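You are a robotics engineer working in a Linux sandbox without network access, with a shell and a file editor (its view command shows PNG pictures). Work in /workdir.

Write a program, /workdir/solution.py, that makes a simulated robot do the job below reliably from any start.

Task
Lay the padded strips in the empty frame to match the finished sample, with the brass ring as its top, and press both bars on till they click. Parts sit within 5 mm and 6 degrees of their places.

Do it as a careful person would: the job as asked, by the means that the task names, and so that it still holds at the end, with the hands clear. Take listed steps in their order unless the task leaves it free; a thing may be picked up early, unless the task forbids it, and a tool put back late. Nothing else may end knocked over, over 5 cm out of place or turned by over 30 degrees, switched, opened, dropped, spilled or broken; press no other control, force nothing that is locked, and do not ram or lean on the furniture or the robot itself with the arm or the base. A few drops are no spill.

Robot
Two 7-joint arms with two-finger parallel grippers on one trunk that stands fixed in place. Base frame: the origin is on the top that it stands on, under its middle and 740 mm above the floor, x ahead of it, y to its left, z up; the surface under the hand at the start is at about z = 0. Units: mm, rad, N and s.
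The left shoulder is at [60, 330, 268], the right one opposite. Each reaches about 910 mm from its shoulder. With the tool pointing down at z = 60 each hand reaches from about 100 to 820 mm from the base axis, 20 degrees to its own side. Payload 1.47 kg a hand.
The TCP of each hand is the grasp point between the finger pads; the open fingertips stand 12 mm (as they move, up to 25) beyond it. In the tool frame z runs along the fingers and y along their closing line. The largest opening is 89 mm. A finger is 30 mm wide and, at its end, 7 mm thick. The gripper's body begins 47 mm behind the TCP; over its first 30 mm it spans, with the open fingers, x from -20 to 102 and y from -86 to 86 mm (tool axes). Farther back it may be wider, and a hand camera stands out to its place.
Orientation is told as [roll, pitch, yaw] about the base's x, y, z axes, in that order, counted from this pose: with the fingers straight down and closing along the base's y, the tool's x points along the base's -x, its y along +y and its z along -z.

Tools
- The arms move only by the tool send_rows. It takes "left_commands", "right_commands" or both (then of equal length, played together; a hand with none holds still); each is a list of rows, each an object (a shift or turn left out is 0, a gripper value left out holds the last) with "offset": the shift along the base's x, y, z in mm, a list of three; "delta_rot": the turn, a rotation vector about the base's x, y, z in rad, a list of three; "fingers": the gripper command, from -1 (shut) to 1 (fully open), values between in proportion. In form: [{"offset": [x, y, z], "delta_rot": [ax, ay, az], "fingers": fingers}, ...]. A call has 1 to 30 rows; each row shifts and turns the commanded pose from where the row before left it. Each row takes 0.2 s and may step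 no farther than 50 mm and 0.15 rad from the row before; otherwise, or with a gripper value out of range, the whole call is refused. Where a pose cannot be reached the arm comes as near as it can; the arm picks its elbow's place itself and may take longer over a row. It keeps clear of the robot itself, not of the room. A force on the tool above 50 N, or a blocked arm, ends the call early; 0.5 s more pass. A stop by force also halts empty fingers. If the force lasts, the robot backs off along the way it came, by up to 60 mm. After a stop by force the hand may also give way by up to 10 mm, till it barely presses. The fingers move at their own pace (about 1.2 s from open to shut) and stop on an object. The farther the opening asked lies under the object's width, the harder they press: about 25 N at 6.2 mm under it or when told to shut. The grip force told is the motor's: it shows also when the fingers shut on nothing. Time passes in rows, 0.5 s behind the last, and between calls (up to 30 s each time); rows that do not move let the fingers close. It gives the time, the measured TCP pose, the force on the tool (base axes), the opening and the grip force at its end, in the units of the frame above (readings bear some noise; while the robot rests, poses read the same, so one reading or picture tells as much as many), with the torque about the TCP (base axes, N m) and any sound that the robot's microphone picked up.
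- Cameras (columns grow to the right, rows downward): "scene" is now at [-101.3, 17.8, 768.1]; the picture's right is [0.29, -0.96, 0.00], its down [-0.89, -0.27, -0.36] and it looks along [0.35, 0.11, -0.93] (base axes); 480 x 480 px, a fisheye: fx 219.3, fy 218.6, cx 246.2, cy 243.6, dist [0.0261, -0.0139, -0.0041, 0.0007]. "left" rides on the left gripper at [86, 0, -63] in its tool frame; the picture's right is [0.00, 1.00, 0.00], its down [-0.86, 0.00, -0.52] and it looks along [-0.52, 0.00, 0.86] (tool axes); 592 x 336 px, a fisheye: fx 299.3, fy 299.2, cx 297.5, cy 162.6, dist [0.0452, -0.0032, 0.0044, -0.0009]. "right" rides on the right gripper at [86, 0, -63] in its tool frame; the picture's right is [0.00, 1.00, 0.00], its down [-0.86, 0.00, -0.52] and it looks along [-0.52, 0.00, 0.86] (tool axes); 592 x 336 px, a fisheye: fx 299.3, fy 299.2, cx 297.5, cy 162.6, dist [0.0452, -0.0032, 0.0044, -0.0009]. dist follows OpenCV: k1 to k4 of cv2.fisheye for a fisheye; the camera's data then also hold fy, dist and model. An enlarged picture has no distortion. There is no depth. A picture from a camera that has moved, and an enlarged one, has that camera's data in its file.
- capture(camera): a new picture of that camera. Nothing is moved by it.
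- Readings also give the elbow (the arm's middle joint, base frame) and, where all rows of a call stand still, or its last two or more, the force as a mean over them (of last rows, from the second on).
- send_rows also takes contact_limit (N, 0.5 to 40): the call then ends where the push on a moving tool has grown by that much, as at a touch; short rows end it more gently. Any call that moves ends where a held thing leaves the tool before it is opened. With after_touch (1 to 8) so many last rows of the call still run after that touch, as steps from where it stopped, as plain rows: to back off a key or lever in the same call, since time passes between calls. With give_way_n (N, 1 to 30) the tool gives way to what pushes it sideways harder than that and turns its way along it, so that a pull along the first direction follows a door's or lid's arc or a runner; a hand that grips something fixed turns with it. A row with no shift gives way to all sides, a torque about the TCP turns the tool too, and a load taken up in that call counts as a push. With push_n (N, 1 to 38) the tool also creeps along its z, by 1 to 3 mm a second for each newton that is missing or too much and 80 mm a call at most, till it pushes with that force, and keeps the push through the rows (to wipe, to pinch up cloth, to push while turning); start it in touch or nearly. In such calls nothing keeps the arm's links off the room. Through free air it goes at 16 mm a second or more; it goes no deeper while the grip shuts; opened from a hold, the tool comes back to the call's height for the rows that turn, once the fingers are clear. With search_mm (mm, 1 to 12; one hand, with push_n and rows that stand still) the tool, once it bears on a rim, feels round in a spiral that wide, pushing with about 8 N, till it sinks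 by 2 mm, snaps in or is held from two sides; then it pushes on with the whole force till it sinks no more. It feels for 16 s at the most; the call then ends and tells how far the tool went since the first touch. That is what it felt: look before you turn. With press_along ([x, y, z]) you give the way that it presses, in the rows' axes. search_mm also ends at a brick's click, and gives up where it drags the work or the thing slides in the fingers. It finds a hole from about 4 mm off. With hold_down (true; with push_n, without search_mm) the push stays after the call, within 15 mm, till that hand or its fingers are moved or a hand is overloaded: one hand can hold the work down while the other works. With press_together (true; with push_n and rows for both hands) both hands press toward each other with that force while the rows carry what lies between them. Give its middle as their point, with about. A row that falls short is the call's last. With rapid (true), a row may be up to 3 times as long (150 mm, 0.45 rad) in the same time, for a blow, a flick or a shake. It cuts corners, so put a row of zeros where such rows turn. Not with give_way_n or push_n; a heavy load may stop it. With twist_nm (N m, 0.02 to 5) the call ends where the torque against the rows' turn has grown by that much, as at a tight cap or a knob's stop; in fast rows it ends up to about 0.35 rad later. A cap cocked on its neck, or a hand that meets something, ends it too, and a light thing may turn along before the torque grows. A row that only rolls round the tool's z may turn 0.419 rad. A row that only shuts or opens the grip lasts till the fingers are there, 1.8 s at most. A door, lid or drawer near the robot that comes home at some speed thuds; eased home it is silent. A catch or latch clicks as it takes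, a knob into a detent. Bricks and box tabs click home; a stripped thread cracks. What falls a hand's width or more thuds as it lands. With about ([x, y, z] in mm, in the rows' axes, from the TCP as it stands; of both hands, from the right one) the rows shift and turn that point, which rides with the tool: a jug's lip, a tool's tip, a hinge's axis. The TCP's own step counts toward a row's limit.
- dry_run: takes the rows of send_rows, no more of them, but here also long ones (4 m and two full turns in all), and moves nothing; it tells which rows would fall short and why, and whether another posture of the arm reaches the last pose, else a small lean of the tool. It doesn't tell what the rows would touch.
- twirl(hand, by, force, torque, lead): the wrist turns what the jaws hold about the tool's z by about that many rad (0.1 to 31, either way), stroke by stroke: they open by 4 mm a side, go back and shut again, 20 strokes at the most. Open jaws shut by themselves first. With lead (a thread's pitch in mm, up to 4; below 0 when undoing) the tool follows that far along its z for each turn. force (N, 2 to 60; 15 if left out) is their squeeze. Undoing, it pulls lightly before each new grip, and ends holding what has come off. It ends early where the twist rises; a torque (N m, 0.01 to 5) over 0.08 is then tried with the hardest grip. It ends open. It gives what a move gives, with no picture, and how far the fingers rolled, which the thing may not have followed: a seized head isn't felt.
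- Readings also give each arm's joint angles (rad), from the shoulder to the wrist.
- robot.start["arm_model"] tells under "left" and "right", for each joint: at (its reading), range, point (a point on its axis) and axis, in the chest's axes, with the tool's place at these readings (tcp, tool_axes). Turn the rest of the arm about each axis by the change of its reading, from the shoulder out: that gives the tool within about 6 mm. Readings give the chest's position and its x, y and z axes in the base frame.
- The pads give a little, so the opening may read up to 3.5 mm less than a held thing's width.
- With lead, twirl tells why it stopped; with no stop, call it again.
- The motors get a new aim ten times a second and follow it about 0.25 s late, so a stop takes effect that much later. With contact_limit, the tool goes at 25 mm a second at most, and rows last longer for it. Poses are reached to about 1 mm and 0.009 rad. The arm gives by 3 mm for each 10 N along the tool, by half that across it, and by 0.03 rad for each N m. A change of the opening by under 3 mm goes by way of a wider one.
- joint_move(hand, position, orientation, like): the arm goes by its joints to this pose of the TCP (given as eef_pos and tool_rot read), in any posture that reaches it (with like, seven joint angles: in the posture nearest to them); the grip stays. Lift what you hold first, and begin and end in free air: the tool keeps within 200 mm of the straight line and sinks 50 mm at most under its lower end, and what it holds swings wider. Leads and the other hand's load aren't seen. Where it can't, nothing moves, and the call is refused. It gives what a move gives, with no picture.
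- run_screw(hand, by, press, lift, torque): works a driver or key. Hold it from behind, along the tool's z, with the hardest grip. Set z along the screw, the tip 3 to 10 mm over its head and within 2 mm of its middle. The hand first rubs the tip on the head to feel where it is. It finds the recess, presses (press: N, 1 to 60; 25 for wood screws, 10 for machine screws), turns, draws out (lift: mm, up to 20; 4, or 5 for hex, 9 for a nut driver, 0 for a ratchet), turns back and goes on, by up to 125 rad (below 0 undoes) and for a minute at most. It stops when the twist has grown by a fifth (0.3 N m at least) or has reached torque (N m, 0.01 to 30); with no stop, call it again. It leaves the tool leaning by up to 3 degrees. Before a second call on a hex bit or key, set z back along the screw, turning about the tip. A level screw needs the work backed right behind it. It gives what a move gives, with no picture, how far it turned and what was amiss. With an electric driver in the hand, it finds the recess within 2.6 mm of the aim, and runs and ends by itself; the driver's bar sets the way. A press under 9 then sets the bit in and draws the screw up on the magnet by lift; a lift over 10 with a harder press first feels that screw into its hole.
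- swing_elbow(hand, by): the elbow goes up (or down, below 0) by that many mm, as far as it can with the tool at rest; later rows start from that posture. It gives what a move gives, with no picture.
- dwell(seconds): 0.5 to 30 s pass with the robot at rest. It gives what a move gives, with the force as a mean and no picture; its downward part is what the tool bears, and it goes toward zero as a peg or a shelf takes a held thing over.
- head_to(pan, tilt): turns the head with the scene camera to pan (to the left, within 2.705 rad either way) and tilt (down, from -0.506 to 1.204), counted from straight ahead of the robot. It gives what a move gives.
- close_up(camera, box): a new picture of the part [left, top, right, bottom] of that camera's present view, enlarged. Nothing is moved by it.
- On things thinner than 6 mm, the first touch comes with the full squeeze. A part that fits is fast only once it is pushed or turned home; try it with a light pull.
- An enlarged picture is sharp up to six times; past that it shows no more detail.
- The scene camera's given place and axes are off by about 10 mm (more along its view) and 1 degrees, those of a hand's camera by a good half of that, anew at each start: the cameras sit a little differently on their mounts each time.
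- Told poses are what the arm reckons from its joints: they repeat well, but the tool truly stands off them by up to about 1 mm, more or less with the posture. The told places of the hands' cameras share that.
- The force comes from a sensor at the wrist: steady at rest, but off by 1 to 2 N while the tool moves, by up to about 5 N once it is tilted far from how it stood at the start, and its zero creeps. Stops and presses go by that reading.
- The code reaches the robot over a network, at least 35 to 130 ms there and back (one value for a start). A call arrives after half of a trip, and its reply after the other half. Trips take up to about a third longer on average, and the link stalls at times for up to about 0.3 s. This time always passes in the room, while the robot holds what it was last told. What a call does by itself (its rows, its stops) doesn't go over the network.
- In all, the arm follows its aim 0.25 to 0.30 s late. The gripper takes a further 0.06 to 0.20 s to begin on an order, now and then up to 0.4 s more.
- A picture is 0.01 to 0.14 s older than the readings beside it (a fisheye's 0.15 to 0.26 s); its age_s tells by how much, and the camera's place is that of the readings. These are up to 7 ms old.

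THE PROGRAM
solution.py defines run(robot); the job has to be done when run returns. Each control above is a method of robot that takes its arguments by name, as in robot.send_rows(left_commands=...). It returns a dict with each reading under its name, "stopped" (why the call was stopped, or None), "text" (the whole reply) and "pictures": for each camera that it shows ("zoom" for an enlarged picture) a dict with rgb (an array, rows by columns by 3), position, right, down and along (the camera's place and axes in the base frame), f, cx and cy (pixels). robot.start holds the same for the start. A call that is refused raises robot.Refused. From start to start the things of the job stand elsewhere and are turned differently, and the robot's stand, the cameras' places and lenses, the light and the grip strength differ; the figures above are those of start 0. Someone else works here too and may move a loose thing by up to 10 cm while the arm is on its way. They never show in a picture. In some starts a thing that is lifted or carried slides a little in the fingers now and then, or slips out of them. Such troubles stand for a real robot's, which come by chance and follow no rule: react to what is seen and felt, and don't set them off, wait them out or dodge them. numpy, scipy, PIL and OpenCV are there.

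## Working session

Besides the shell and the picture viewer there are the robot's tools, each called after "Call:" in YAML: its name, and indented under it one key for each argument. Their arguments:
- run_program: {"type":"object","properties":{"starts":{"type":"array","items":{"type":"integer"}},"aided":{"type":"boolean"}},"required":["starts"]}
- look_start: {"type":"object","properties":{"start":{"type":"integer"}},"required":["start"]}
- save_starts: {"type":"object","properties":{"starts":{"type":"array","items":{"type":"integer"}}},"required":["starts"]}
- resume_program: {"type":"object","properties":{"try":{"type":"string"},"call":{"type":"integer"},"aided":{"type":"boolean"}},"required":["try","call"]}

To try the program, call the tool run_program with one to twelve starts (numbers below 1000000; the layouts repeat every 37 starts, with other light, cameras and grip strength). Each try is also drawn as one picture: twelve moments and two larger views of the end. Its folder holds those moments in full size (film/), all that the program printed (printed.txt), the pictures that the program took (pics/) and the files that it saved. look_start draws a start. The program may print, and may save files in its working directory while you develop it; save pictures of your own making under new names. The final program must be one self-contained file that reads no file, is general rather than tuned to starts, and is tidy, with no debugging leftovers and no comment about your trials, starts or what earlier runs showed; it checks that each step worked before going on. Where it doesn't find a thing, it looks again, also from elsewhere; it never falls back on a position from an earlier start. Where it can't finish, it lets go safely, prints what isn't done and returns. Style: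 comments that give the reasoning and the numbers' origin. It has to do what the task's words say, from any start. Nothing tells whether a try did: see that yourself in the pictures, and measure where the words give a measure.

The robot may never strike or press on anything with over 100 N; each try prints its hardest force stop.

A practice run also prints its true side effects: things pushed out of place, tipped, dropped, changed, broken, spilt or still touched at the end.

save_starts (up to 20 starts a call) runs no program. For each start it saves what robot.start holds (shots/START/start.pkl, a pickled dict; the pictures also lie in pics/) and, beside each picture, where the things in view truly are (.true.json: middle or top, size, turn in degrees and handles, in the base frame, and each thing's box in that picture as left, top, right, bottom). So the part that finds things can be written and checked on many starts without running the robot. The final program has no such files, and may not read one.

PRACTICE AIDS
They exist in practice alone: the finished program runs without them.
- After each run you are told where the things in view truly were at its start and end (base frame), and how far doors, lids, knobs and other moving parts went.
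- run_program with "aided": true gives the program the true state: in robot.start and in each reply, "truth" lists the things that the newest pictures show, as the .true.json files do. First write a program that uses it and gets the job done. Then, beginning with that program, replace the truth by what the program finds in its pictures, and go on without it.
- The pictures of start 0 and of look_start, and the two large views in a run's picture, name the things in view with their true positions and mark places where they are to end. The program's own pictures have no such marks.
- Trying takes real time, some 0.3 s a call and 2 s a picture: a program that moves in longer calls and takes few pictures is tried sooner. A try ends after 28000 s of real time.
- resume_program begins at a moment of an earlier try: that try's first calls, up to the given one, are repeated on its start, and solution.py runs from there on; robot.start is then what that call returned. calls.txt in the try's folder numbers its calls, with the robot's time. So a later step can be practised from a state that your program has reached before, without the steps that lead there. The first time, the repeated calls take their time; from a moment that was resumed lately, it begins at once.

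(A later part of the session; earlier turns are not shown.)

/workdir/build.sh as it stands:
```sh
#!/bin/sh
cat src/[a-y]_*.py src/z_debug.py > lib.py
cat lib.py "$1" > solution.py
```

```bash
cd /workdir && sed -n 560,900p src/e_job.py
```

```text
        if grasp is None or (len(part.failed) > 2 and not near_home):
            self.shove(part)
            return
        # With an end hidden it could be the other strip of its colour: it's put out in the open.
        arm, grasp.direct = grasp.arm, grasp.direct and whole
        self.approach(grasp, part)
        if near_home:
            if not part.is_bar:
                self.push_home(arm, part)
            self.press_home(arm, part, arm.clicks)
            return
        if arm.feel(grasp.tool):
            arm.settle(grasp.tool, 0.6)
        elif not upright(part.pose) and arm.pose.p[2] - grasp.tool.p[2] < DEEP - DEPTH + 0.5:
            # That isn't deep enough to tip it, but it is to carry it to where there is more room.
            arm.move(lifted(arm.aim, 0.7))
            grasp.slid = True
        else:
            part.failed.append(grasp)
            raise Trouble(f"the fingers didn't get down beside {part}")
        arm.grip(0)
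        note("grip", arm.hand, arm.pose, want=grasp.tool.p, width=arm.opening, direct=grasp.direct, skew=grasp.slid)
        self.check_grip(grasp, part)
        # The pads have put it midway between them.
        held = arm.pose.inv() @ grasp.tool @ grasp.held
        grasp.held = Pose(held.p * (1, 0, 1), grasp.held.R)
        arm.load = load_of(part, grasp.held)
        self.holding = grasp
        # Back the way that the fingers came, which is known to be free, and then up.
        back = lifted(arm.aim, 45)
        lowest = (back(arm.load[:, :3])[:, 2] - arm.load[:, 3]).min()
        up = back.shifted(Z * max(0, CLUTTER + 18 - lowest))
        arm.move(lifted(arm.aim, 12), back, up, step=15)
        self.still_held(grasp, part)

    @staticmethod
    def check_grip(grasp, part):
        """The opening reads 0.2 mm under the size, so it tells a strip's width from its height."""
        gripped, part.felt = grasp.arm.opening, None
        allowed = 2.0 if grasp.width > 30 or grasp.width == STEM else 0.9
        if abs(gripped + 0.2 - grasp.width) > allowed:
            part.misgrips += 1
            part.fell |= part.is_bar
            widths = [w for w in map(part.width, part.rolls)
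                      if abs(gripped + 0.2 - w) < (2.0 if w == STEM else 0.4)]
            if gripped < 2:
                part.doubted.append(part.pose.p)
            aslant = grasp.slid or part.failed or part.misgrips > len(widths) + 1
            if gripped < STEM - 2 or not aslant:
                part.felt = widths[0] if widths else None
                grasp.arm.grip(grasp.opening)
                raise Trouble(f"the fingers shut to {gripped:.1f} mm on {part}")
            # On bare table it will come to lie on one of its faces.
            grasp.width, grasp.slid, grasp.direct = gripped, True, False
        part.misgrips = 0

    def push(self, part, level, pushes, gap, newtons):
        """Makes the best of these pushes with the shut fingers; gives how far the thing went.

        Each is the point to push on and the way to go, both in level's axes, and a cost.
        The fingers go down gap mm behind that point.
        """
        options, yaws = [], np.arange(8) * np.pi / 4
        for (point, way, cost), yaw, lean in itertools.product(pushes, yaws, LEANS):
            R = turn(Z, yaw) @ turn(Y, lean) @ DOWN
            # The shut fingertips measure 30 by 14 mm.
            tips = box_points((-15, -7, fingertip(0)), (15, 7, fingertip(0))) @ R.T
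            back = unit(way) * ((tips @ unit(way)).max() + gap)
            options.append((level @ Pose(point - back - Z * tips[:, 2].min(), R),
                            level.R @ (way + gap * unit(way)), cost + 10 * abs(lean)))
        starts, ways, costs = zip(*options)
        # A push that is needed again from the same place hasn't worked.
        costs += 3 * self.crowding(part, starts, [0] * len(starts)) + [
            20 * sum(near_any(start.p, [p]) for p in self.pushed_from) for start in starts]
        poses = [*starts, *(s.shifted(Z * 45) for s in starts), *map(Pose.shifted, starts, ways)]
        ranked = []
        for arm in self.arms:
            gaps = arm.feasible(poses, 0)[1].reshape(3, -1).min(0)
            ranked += [(costs[i] - min(gaps[i], 10) / 2, i, arm) for i in np.flatnonzero(gaps > 0)]
        if not ranked:
            raise Trouble(f"no hand can get at {part or 'the frame'}")
        _, i, arm = min(ranked, key=lambda r: r[0])
        start, way, went = lifted(starts[i], arm.tip_error), ways[i], 0
        note("push", arm.hand, start, way=way, cost=_)
        self.pushed_from.append(start.p)
        arm.grip(0)
        arm.travel(start.shifted(Z * 45))
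        if arm.feel(start):
            arm.feel(start.shifted(way), newtons)
            went = max(0, (arm.pose.p - start.p) @ unit(way) - gap)
        arm.move(arm.aim.shifted(-4 * unit(way)), arm.aim.shifted(Z * 50 - 4 * unit(way)))
        arm.grip(32)
        return went * unit(way)

    def shove(self, part):
        """Pushes a part that can't be gripped by 35 mm toward more room."""
        level, half = part.footprint()
        room = self.room(~self.occupied(part))
        outline = box_points(-half * (1, 1, 0), half * (1, 1, 0), 5)
        spots = [(X, 0), (-X, 0), *itertools.product((Y, -Y), (-0.7, 0, 0.7))]
        pushes = [((X * at - way) * half, 35 * way,
                   -np.minimum(self.chart.at(room, level(outline + 35 * way)), 25).mean())
                  for way, at in spots]
        part.failed.clear()
        part.doubts += 1
        # A strip slides at under 1 N; more means that it has met something.
        part.pose = part.pose.shifted(self.push(part, level, pushes, 4, 3.0))

    def shift_frame(self):
        """Pushes the frame away from a shoulder where someone has moved it too near to work in."""
        self.look_at_frame()
        note("frame", self.frame)
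        if self.placers(self.left_over()[0]):
            return
        supposed, pushes = copy.copy(self), []
        for way in (Y, X, -X):
            for far in range(5, 101, 5):
                supposed.frame = self.frame @ Pose(way * far)
                if all(supposed.placers(part) for part in self.left_over()):
                    # Outward if it can be, as trays stand close by at its sides; but it
                    # should stay within 50 mm of its place.
                    cost = far / 5 - 20 * self.frame.R[0] @ way + 25 * (far > 40)
                    # Drawn by the inside of its leading rail or bar, it runs straighter than
                    # pushed from behind. The fingertips stay above the felt and the trays.
                    ahead = way * INNER + Z * (TRAY + 1.5)
                    if way[1] and self.parts[-2].done:
                        ahead = way * (PEG_ACROSS - BAR[1] / 2) + Z * (TOP + 2)
                    pushes += [(ahead, way * (far + 6), cost),
                               (Z * (TRAY + 1.5) - way * OUTER, way * (far + 6), cost + 5)]
                    break
        if not pushes:
            raise Trouble("no hand reaches into the frame")
        # It slides at about 2 N.
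        self.frame = self.frame.shifted(self.push(None, self.frame, pushes, 6, 7.0))

    def free_table(self, points):
        """Which of the points lie on the table, clear of the easel and the robot's white feet."""
        table, low, high = self.table
        free = box_distance(table.inv()(points), low, high) < -5
        for arm in self.arms:
            free &= np.linalg.norm((points - arm.shoulder)[..., :2], axis=-1) > 70
        for pose, low, high in self.furniture:
            free &= box_distance(pose.inv()(points), low, high) > 5
        return free

    def occupied(self, part):
        """The chart's cells that the frame, the other loose parts, furniture or robot stand on."""
        chart = self.chart
        taken = ~self.free_table(chart.points) | chart.within(Pose(), np.array([50, 50]))
        taken |= chart.within(self.frame, np.array([OUTER, RING + 15]), 10)
        for other in self.left_over():
            if other.pose and other is not part:
                taken |= chart.within(*other.footprint(), 5)
        return taken

    @staticmethod
    def room(free):
        """For each of the chart's cells, how far it is to the nearest one that isn't free."""
        cells = cv2.distanceTransform(np.pad(free, 1).astype(np.uint8), cv2.DIST_L2, 5)
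        return cells[1:-1, 1:-1] * Chart.CELL

    def approach(self, grasp, part):
        """To 45 mm short of the grasp."""
        arm, above = grasp.arm, lifted(grasp.tool, 45)
        try:
            if np.abs(arm.postures([above])[0][0] - arm.q).max() > 0.5:
                arm.travel(above)
            arm.move(above, opening=grasp.opening)
        except Trouble:
            part.failed.append(grasp)
            raise
        if abs(arm.opening - grasp.opening) > 1.5:
            arm.grip(grasp.opening)

    def let_go(self, part, pose):
        self.holding.arm.load, self.holding, part.pose = NO_LOAD, None, pose
        part.failed, part.mirages, part.doubted = [], [], []
        part.searched, part.facing = 1.0, np.zeros(2)

    def still_held(self, grasp, part):
        if grasp.arm.opening < grasp.width - 5:
            raise Trouble(f"{part} slipped out of the fingers")

    def in_hand(self, grasp, part, view):
        """Measures how the held part sits: between the pads it can only slide and pitch."""
        tool, best = grasp.arm.pose, (0, grasp.held)
        # Its edges can't be told against another part of its colour.
        view = copy.copy(view)
        for other in self.parts:
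            if other is not part and other.pose and kind(other) == kind(part):
                view.block_box(self.place_of(other), -other.half - 3, other.half + 3)
        for along in sorted(np.arange(-198, 199, 9), key=abs):
            guess = grasp.held @ Pose(X * along)
            if abs(guess.p[0]) < part.half[0] + 10 and best[0] < 0.55:
                # Most often it sits as it was taken, so that is believed more readily.
                for belief, depth, pitch in ((1.0, 0.3, 0.004), (0.8, 2.5, 0.08)):
                    fit = fit_part([view], part, tool @ guess, (5, 0.5, depth, 0.002, pitch, 0.005),
                                   (5, 2.5, 1))
                    # The end under the camera tells the place well; the far one only roughly.
                    near, far = fit.ends[::1 if guess.R[0, 0] > 0 else -1]
                    sure = (fit.score * top_agrees(view, part, fit.pose) * belief
                            * (near if near >= 0 else far / 2) * (0.8 if along else 1))
                    best = max(best, (sure, tool.inv() @ fit.pose), key=lambda b: b[0])
        note("in hand", grasp.held, best[1], sure=best[0])
        dump("hand", [view], part, tool @ grasp.held, tool=tool)
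        return best

    def free_spots(self, grasp, part, axes):
        """Where the held part, turned to axes and any yaw, can be put, as (x, y, yaw, tool)."""
        arm, chart, free = grasp.arm, self.chart, ~self.occupied(part)
        # Closing fills in the places of the parts that have been taken away since.
        room = np.maximum(*(self.room(free & (cv2.morphologyEx(
            np.uint8(chart.like[ground] > 0.5), cv2.MORPH_CLOSE, chart.disc(22)) > 0))
            for ground in ("wood", "tray")))
        balls = np.vstack([hand_balls(grasp.width + 8), arm.load])
        # Close to the robot the hands can hardly turn, and the floor there passes for the table.
        places = chart.points[::12, ::12][room[::12, ::12] > 30] * (1, 1, 0)
        places, spots = places[places[:, 0] > 240], []
        for yaw in np.arange(0, 2 * np.pi, np.pi / 8):
            tool = part.resting(0, 0, turn(Z, yaw) @ axes, 0) @ grasp.held.inv()
            centres = tool(balls[:, :3])
            low = centres[:, 2] - balls[:, 3] < CLUTTER
            spare = (chart.at(room, places[:, None] + centres[low]) - balls[low, 3]).min(1)
            # The chart is good to about 10 mm.
            spots += [(np.linalg.norm(p - arm.pose.p) / 200 + np.linalg.norm(p - self.frame.p) / 100
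                       - min(s, 45) / 8 + 5 * near_any(p, part.put),
                       *p[:2], yaw, tool.shifted(p)) for p, s in zip(places, spare) if s > 12]
        spots = sorted(spots, key=lambda spot: spot[0])[:900]
        if not spots:
            return []
        q, gaps = arm.feasible([spot[-1].shifted(Z * up) for up in (0, 65) for spot in spots],
                               grasp.width + 8)
        order = sorted(np.flatnonzero(gaps.reshape(2, -1).min(0) > 12),
                       key=lambda i: spots[i][0] + np.abs(q[i] - arm.q).max())
        return [spots[i][1:] for i in order]

    def set_down(self, grasp, part):
        """Puts the part where it can be taken better, tipping it a quarter turn toward upright."""
        arm, up = grasp.arm, np.abs(part.pose.R[2]).argmax()
        y, z = grasp.held.R[1].round(), np.eye(3)[up] * np.sign(part.pose.R[2, up])
        level = axes_of(np.cross(y, z), z).T
        # Rolled about x, the face that looks along +y or -y comes up.
        way = 0 if upright(part.pose) or grasp.slid else level[1, 2] or 1
        spots = self.free_spots(grasp, part, turn(X, way * TIPPED) @ level)
        grasp.tries += 1
        if not spots:
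            raise Trouble(f"there is no room to put {part} down")

        def outcome(spot):
            return part.resting(*spot[:2], turn(Z, spot[2]) @ turn(X, way * np.pi / 2) @ level, 0)

        def handy(spot):
            again = self.best_grasp(part, outcome(spot), skews=(0,))
            return again and again.direct

        placers = self.placers(part)
        likely = [spot for spot in spots
                  if any(270 < np.hypot(*(spot[:2] - a.shoulder[:2])) < 660 for a in placers)]
        spot = next(filter(handy, likely[:8]), (likely or spots)[0])
        tool = spot[-1]
        note("set down", np.array(spot[:3]), tool, way=way)
        part.put.append(outcome(spot).p)
        arm.travel(tool.shifted(Z * 65))
        self.still_held(grasp, part)
        if arm.feel(tool.shifted(Z * (TRAY + 8)), 3.0, step=5):
            arm.feel(tool.shifted(Z * -6), 2.0, step=2)
        if grasp.slid or arm.pose.p[2] > tool.p[2] + TRAY + 4:
            # If it hangs aslant, its lower end touches first; 8 N turn it level between the pads.
            arm.feel(tool.shifted(Z * -6), 8.0)
        note("down", arm.pose, want=tool.p, force=arm.force)
        if arm.pose.p[2] > tool.p[2] + TRAY + 8 and not grasp.slid:
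            raise Trouble(f"{part} met something above the table")
        arm.grip(grasp.width + (4.5 if way else 8))
        self.let_go(part, outcome(spot))
        part.fell |= bool(way or grasp.slid)
        if way:
            part.facing = part.pose.R[:2, 2]
            # Loosened, it leans back on the upper finger, which rolls it over its edge.
            arm.move(arm.aim.shifted(turn(Z, spot[2]) @ Y * -way * SWEEP + 2 * Z), step=4)
        arm.move(lifted(arm.aim, 20), lifted(arm.aim, 20).shifted(Z * 50), step=20)
        peek(arm, part)

    # ------------------------------------------------------------------------ laying

    def over_frame(self, grasp, part):
        """Carries the part over the frame and measures both; gives the pose that lays it."""
        arm = grasp.arm
        for _ in range(3):
            way = self.way_in(arm, part, grasp.held)
            if way is None:
                break
            arm.travel(way[0])
            self.still_held(grasp, part)
            view, hover = arm.look(), arm.aim
            held = self.check_hold(grasp, part, view)
            if held is None:
                part.doubts += 1
                grasp.slid, grasp.direct = True, False
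                raise Trouble(f"{part} doesn't sit in the fingers as it was taken")
            grasp.held, arm.load = held, load_of(part, held)
            # Held near its end, the hand's own small turns would swing the other end too far.
            if abs(held.p[0]) > 0.7 * part.half[0] + 2:
                break
            view.block_box(hover @ held, -part.half - 2, part.half + 2)
            if self.check_frame(arm, view):
                note("frame", self.frame)
                return max(self.slot_tools(part, held), key=lambda t: t.R[:, 1] @ way[1].R[:, 1])
        grasp.direct = False
        raise Trouble(f"{part} can't be laid as it is held, or the frame isn't where it was")

    def check_hold(self, grasp, part, view):
        """How the part sits in the hand, or None. A slide is believed once two views show it."""
        arm, hover, pale = grasp.arm, grasp.arm.aim, part.colour in CHECKS
        # The first four put the part's end against something else than the felt.
        asides = [hover.shifted(hover.R @ by) for by in ((110, 0, 0), (0, 150, 0), (0, -150, 0),
                                                         (-230, 0, 0), (70, 0, 0), (0, 0, -80))]
        poses = [p for p, gap in zip(asides, arm.feasible(asides, arm.opening)[1]) if gap > 5]
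        # Pale cloth in the hand's shadow hardly shows against the felt, so it isn't tried there.
        poses = [None] * (not pale) + poses
        # One that has pitched between the pads still fits a level hold by about 0.55.
        need = 0.3 if pale else max(0.3, 0.62 - 0.1 * part.doubts)
        seen, best = [grasp.held], (need, None)
        for k, pose in enumerate(poses):
            if pose:
                arm.move(pose)
                view = arm.look()
            self.still_held(grasp, part)
            sure, held = self.in_hand(grasp, part, view)
            if sure > 0.3:
                if any(abs(held.p[0] - other.p[0]) < 3 for other in seen):
                    best = max(best, (sure, held), key=lambda b: b[0])
                seen.append(held)
            if best[1] and best[0] > (0.6 if pale else 0.75) - 0.05 * k:
                break
        return best[1]

    def room_for_tips(self, grasp, tool):
        """How far over the pose tool the fingertips stay just above the strips that lie there."""
        reach = fingertip(grasp.width) + grasp.arm.tip_error
        tips = tool([(x, s * (grasp.width / 2 + 3.5), reach) for x in (-15, 15) for s in (1, -1)])
        over_strips = any(box_distance((self.frame @ p.slot).inv()(tips)[:, :2], -p.half[:2],
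```

```bash
cd /workdir && sed -n 900,1170p src/e_job.py; cat r1.py
```

```text
        over_strips = any(box_distance((self.frame @ p.slot).inv()(tips)[:, :2], -p.half[:2],
                                       p.half[:2]).min() < 2 for p in self.parts if p.done)
        return (TOP + 1.0 - tips[:, 2].min()) * over_strips

    def free_sides(self, part):
        """The ways along and across a strip's place in which nothing has been laid yet."""
        away, axis = self.frame.R @ self.lay @ (-1, 1, 0), self.frame.R @ part.slot.R[:, 0]
        return axis * (axis @ away), away - axis * (axis @ away)

    def lay_strip(self, grasp, part):
        arm = grasp.arm
        home = self.over_frame(grasp, part)
        rise = max(1.2, self.room_for_tips(grasp, home))
        along, across = self.free_sides(part)
        against_rail = (self.frame.R @ part.slot.p) @ across > INNER - WIDE
        # After a misfit it starts farther off, to sweep home whatever stuck out into its place;
        # but toward a rail's pegs there are only 5.5 mm, so the middle of that is tried first.
        aside, by_pegs = ((ASIDE, 3.2), (9, 4.2), (16, 2))[part.misfits % 3]
        by_along, by_across = (
            way * (by_pegs if against_rail and abs(way @ self.frame.R[:, 1]) > 0.5 else aside)
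            for way in (along, across))
        note("lay", home, rise=rise, tight=against_rail, aside=aside)
        start = home.shifted(by_along + by_across)
        arm.move(start.shifted(Z * 60), start.shifted(Z * (HIGH + 8)))
        part.misfits += 1
        if against_rail:
            # The gap is hardly wider than the strip. The rail is lower than the strips, so this
            # one is first slid against them over it; then its leading end is dipped, to meet
            # the end rail while the other end still clears the one opposite.
            step = RAIL - FLOOR
            high = self.lower(grasp, part, start.shifted(Z * step), max(rise - step, 2.5))
            level = home.shifted(by_along - OVERRUN * across + Z * (step + high))
            arm.move(level, step=2)
            arm.settle(level)
            note("level", arm.pose, want=level.p, force=arm.force)
            middle = Pose(self.frame(part.slot.p))
            dip = turn(np.cross(along, Z), DIP / part.half[0])
            dipped = middle @ Pose(R=dip) @ middle.inv() @ home
            # It no longer presses on its neighbours, or it would drag the frame along by them.
            end = dipped.shifted(Z * max(DIP + high - 0.5, self.room_for_tips(grasp, dipped))
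                                 - 2 * OVERRUN * along)
            lag = (arm.aim.p - arm.pose.p) * (1, 1, 0)
            end = end.shifted(Z * self.lower(grasp, part, end.shifted(by_along + lag), 0))
        else:
            high = self.lower(grasp, part, start, rise)
            end = home.shifted(Z * high - OVERRUN * (along + across))
        arm.move(end, step=2)
        arm.settle(end)
        note("end", arm.pose, want=end.p, force=arm.force, turn=rotvec(end.R @ arm.pose.R.T))
        self.still_held(grasp, part)
        arm.grip(grasp.width + 7)
        self.let_go(part, self.frame @ part.slot)
        self.press_home(arm, part, arm.clicks)

    @staticmethod
    def lower(grasp, part, floor, height):
        """Lowers the held part to that height over the pose floor; gives where it is left."""
        arm = grasp.arm
        if arm.feel(floor.shifted(Z * height), 3.0):
            return height
        met = arm.pose.p[2] - floor.p[2]
        note("lower", arm.pose, met=met, force=arm.force)
        # Rails and strips stand 8 to 18 mm over the felt. A touch much lower than that only
        # means that the part hangs low in the fingers; a higher one, that it hangs aslant.
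        if met > HIGH + 1:
            grasp.slid, grasp.direct = True, False
        if met > 4.5:
            raise Trouble(f"{part} met something {met:.1f} mm too high")
        return max(height, met + 1)

    def nearly_home(self, part):
        """Whether the part lies flat in its place, or a strip so near that no finger fits in."""
        off = (self.frame @ part.slot).inv() @ part.pose
        if not upright(off) or abs(off.p[2]) > 3:
            return False
        if part.is_bar:
            return np.abs(off.p).max() < 3 and abs(np.sin(off.yaw)) < 0.04
        along, across = np.array(self.free_sides(part)) @ (part.pose.p - self.frame(part.slot.p))
        skew = np.sin(2 * off.yaw) / 2 if part.is_square else np.sin(off.yaw)
        return -3 < along < part.half[0] and -3 < across < 25 and abs(skew) < 0.35

    def push_home(self, arm, part):
        """Pushes a strip into its place with the shut fingers, from the side and then the end."""
        along, across = self.free_sides(part)
        tool = max(self.slot_tools(part, Pose(Z * (fingertip(0) + HIGH / 2 - DEPTH), DOWN)),
                   key=lambda t: t.R[:, 1] @ arm.pose.R[:, 1]).shifted(Z * arm.tip_error)
        corners = part.pose(box_points(-part.half, part.half)) - self.frame(part.slot.p)
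        # In line with an outermost strip there may stand a peg; the fingers pass outside it.
        outward = (self.frame.R @ part.slot.p) @ across
        past_peg = across * np.sign(outward) * 9 * (abs(outward) > INNER - WIDE)
        # The shut fingertips measure 14 by 30 mm.
        for way, half, finger, abreast in (
                (across, part.half[1], 7, along * (corners.mean(0) @ along)),
                (along, part.half[0], 15, past_peg)):
            out = (corners @ way).max() - half
            if out > 1.5:
                end = tool.shifted(abreast + way * (half + finger - OVERRUN))
                start = end.shifted(way * (out + 4))
                note("push", start, out=out)
                arm.travel(lifted(start, 40))
                arm.grip(0)
                if arm.feel(start, 3.0):
                    arm.move(end, step=3)
                    arm.settle(end)
                elif out > 5:
                    # Less than that may be the error of the look alone.
                    raise Trouble(f"the fingers didn't get down beside {part}")
                peek(arm, part)
                arm.move(arm.aim.shifted(way * 2), lifted(arm.aim.shifted(way * 2), 40))

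    def press(self, arm, point, newtons):
        """Presses on a point with the shut fingertips; gives how much higher it felt it."""
        touch = Pose(point + Z * (fingertip(0) + arm.tip_error), straight_down(arm.pose))
        above = lifted(touch, 14)
        if np.linalg.norm((arm.pose.p - touch.p)[:2]) > 2 or arm.opening > 2:
            arm.move(Pose((*arm.aim.p[:2], max(above.p[2], arm.aim.p[2] + 9)), arm.aim.R), above)
            arm.grip(0)
        arm.feel(lifted(touch, -3 - 0.4 * newtons), newtons, step=2.0)
        note("press", newtons, high=arm.pose.p[2] - touch.p[2], force=arm.force)
        return arm.pose.p[2] - touch.p[2]

    def press_home(self, arm, part, clicks):
        """Presses on a part that lies in its place, and calls it done if it lies as it should."""
        place = self.frame @ part.slot
        if part.is_bar:
            # Free of the fingers, it centres itself on the pegs as it is pressed.
            for side, newtons in ((0, 10.0), (1, 25.0), (-1, 25.0), (0, 25.0)):
                # Over a peg, or as near to it as the arm reaches.
                points = place([(side * x, 0, BAR[2] / 2 - SNAP) for x in (PEG_ALONG, 55, 30, 0)])
                gaps = arm.feasible([Pose(p + Z * fingertip(0), arm.aim.R) for p in points], 0)[1]
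                proud = self.press(arm, points[np.argmax([*(gaps[:-1] > 0), True])], newtons)
                part.clicked |= arm.clicks > clicks
                # Still on top of a peg, it isn't forced; but a click can jolt the hand back as far.
                if abs(proud) < 2 if part.clicked else abs(proud) > PEG - 3:
                    break
            if not part.clicked:
                print(f"no click was heard from {part}")
        else:
            # A light touch tells whether it lies on the felt; a firm one frees it if it's wedged.
            proud = self.press(arm, place(Z * HIGH / 2), 3.0)
            if proud > 1.5:
                proud = self.press(arm, place(Z * HIGH / 2), 12.0)
        part.done = abs(proud) < 2
        arm.move(arm.aim.shifted(Z * 8), arm.aim.shifted(Z * 55), opening=32)
        if not part.done:
            part.fell |= part.is_bar
            raise Trouble(f"{part} doesn't lie flat in its place: its top is off by {proud:.1f} mm")
        part.pose = place

    def fit_bar(self, grasp, part):
        arm, clicks, part.clicked = grasp.arm, grasp.arm.clicks, False
        home = self.over_frame(grasp, part)
        middle = self.frame @ part.slot
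        arm.move(home.shifted(Z * 50), home.shifted(Z * (PEG + 5)))
        # The pegs' chamfers catch it from 1.3 mm off. If it comes down on their tops instead,
        # it is tried that much to each side and turned each way, as along, across and yaw.
        singly = [s * np.array(by) for by in ((0, 1.1, 0), (1.4, 0, 0), (0, 0, 0.014))
                  for s in (1, -1)]
        for by in [(0, 0, 0), *singly, *box_points((-1.6, -1.3, 0), (1.6, 1.3, 0))[::2]]:
            above = (slid(middle, by) @ middle.inv() @ home).shifted(Z * (PEG + 2.5))
            arm.move(arm.aim.shifted(Z * (above.p[2] - arm.aim.p[2])), above)
            arm.settle(above)
            arm.feel(arm.aim.shifted(Z * -PEG), 8.0, step=1.5)
            note("on pegs", np.array(by), high=arm.pose.p[2] - home.p[2], force=arm.force)
            self.still_held(grasp, part)
            if arm.pose.p[2] - home.p[2] < PEG - 3:
                break
        else:
            raise Trouble(f"{part} doesn't find the pegs")
        arm.grip(grasp.width + 10)
        self.let_go(part, middle)
        self.press_home(arm, part, clicks)

    # ------------------------------------------------------------------------ the whole

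    def prepare(self):
        """Reads the sample, finds the frame and the parts, and fits the cameras to them."""
        if not self.furniture:
            # Nothing is known of the room yet, but straight up from the start the way is free.
            for arm in self.arms:
                arm.joint_move(PARKED)
        self.read_the_sample()
        self.survey()
        if not self.spot_frame(self.chart):
            raise Trouble("the frame can't be found")
        for arm in sorted(self.arms, key=lambda a: -np.linalg.norm(a.shoulder - self.frame.p)):
            self.calibrate(arm)
            note("calibrated", arm.hand, self.frame, mount=arm.mount * (1, 1, 1, 100, 100, 100), tip=arm.tip_error)
        self.calibrate_scene()
        self.resurvey()
        self.ready = True
        save(self, "prep")

    def step(self):
        """The next thing to do, from what is known now."""
        grasp = self.holding
        if not self.ready:
            self.prepare()
        elif grasp is None and not self.placers(self.left_over()[0]):
            self.shift_frame()
        elif grasp is None:
            self.take(self.left_over()[0])
        elif not grasp.direct or grasp.tries > 1:
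            # After two failures in one hold, the hold itself is in doubt.
            grasp.slid |= grasp.tries > 1
            self.set_down(grasp, grasp.part)
        else:
            grasp.tries += 1
            (self.fit_bar if grasp.part.is_bar else self.lay_strip)(grasp, grasp.part)

    def left_over(self):
        return [part for part in self.parts if not part.done]

    def recover(self):
        """After trouble: a lost part is written off, and the hands go up out of the clutter."""
        grasp = self.holding
        if grasp:
            # Fingers that have lost their part need a moment to shut.
            grasp.arm.call("dwell", seconds=0.5)
            if grasp.arm.opening < grasp.width - 5:
                fell_at = grasp.arm.pose @ grasp.held
                self.let_go(grasp.part, Pose.flat(*fell_at.p[:2], 13, fell_at.yaw))
                grasp.part.fell = True
        for arm in self.arms:
            if arm.pose.p[2] < 95:
                arm.move(arm.aim.shifted(Z * (100 - arm.aim.p[2])), step=15, contact_limit=20)
            if not self.ready:
                # The scene camera is needed next.
                arm.park()

    def attempt(self, action):
        """Tells whether the action went through; if not, says why and makes the hands safe."""
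        for next_action in (action, self.recover):
            try:
                next_action()
                return next_action is action
            except FAILURES as why:
                print(why)
        return False

    def work(self):
        """Steps on until all is done, or until STEPS in a row have finished no part."""
        fruitless = 0
        while (self.left_over() or not self.ready) and fruitless < STEPS:
            before = len(self.left_over())
            self.attempt(self.step)
            fruitless += 1 if self.ready else STEPS / 4
            if len(self.left_over()) < before:
                fruitless = 0
                save(self, "p%02d" % (18 - len(self.left_over())))
                note("saved", 18 - len(self.left_over()), real=time.time() - T0)

    def release_here(self):
        """Lowers what is held onto whatever lies under it and lets go."""
        grasp, arm = self.holding, self.holding.arm
        arm.feel(Pose((*arm.aim.p[:2], 20), arm.aim.R), 3.0)
        arm.grip(grasp.width + 12)
        self.let_go(grasp.part, None)
        self.recover()

    def leave(self):
        """Puts down what is still held and takes both hands away."""
        if self.holding:
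            self.attempt(lambda: self.set_down(self.holding, self.holding.part))
        if self.holding:
            self.attempt(self.release_here)
        for arm in self.arms:
            self.attempt(arm.park)


def run(robot):
    global JOB
    job = JOB = Job(Spy(robot))
    job.work()
    job.leave()
    note("END", *job.left_over(), real=time.time() - T0)
    builtins.print('\n' * 3000)
```

```bash
cd /workdir && ./build.sh r1.py && python3 -m py_compile solution.py
```

```text
(no output)
```

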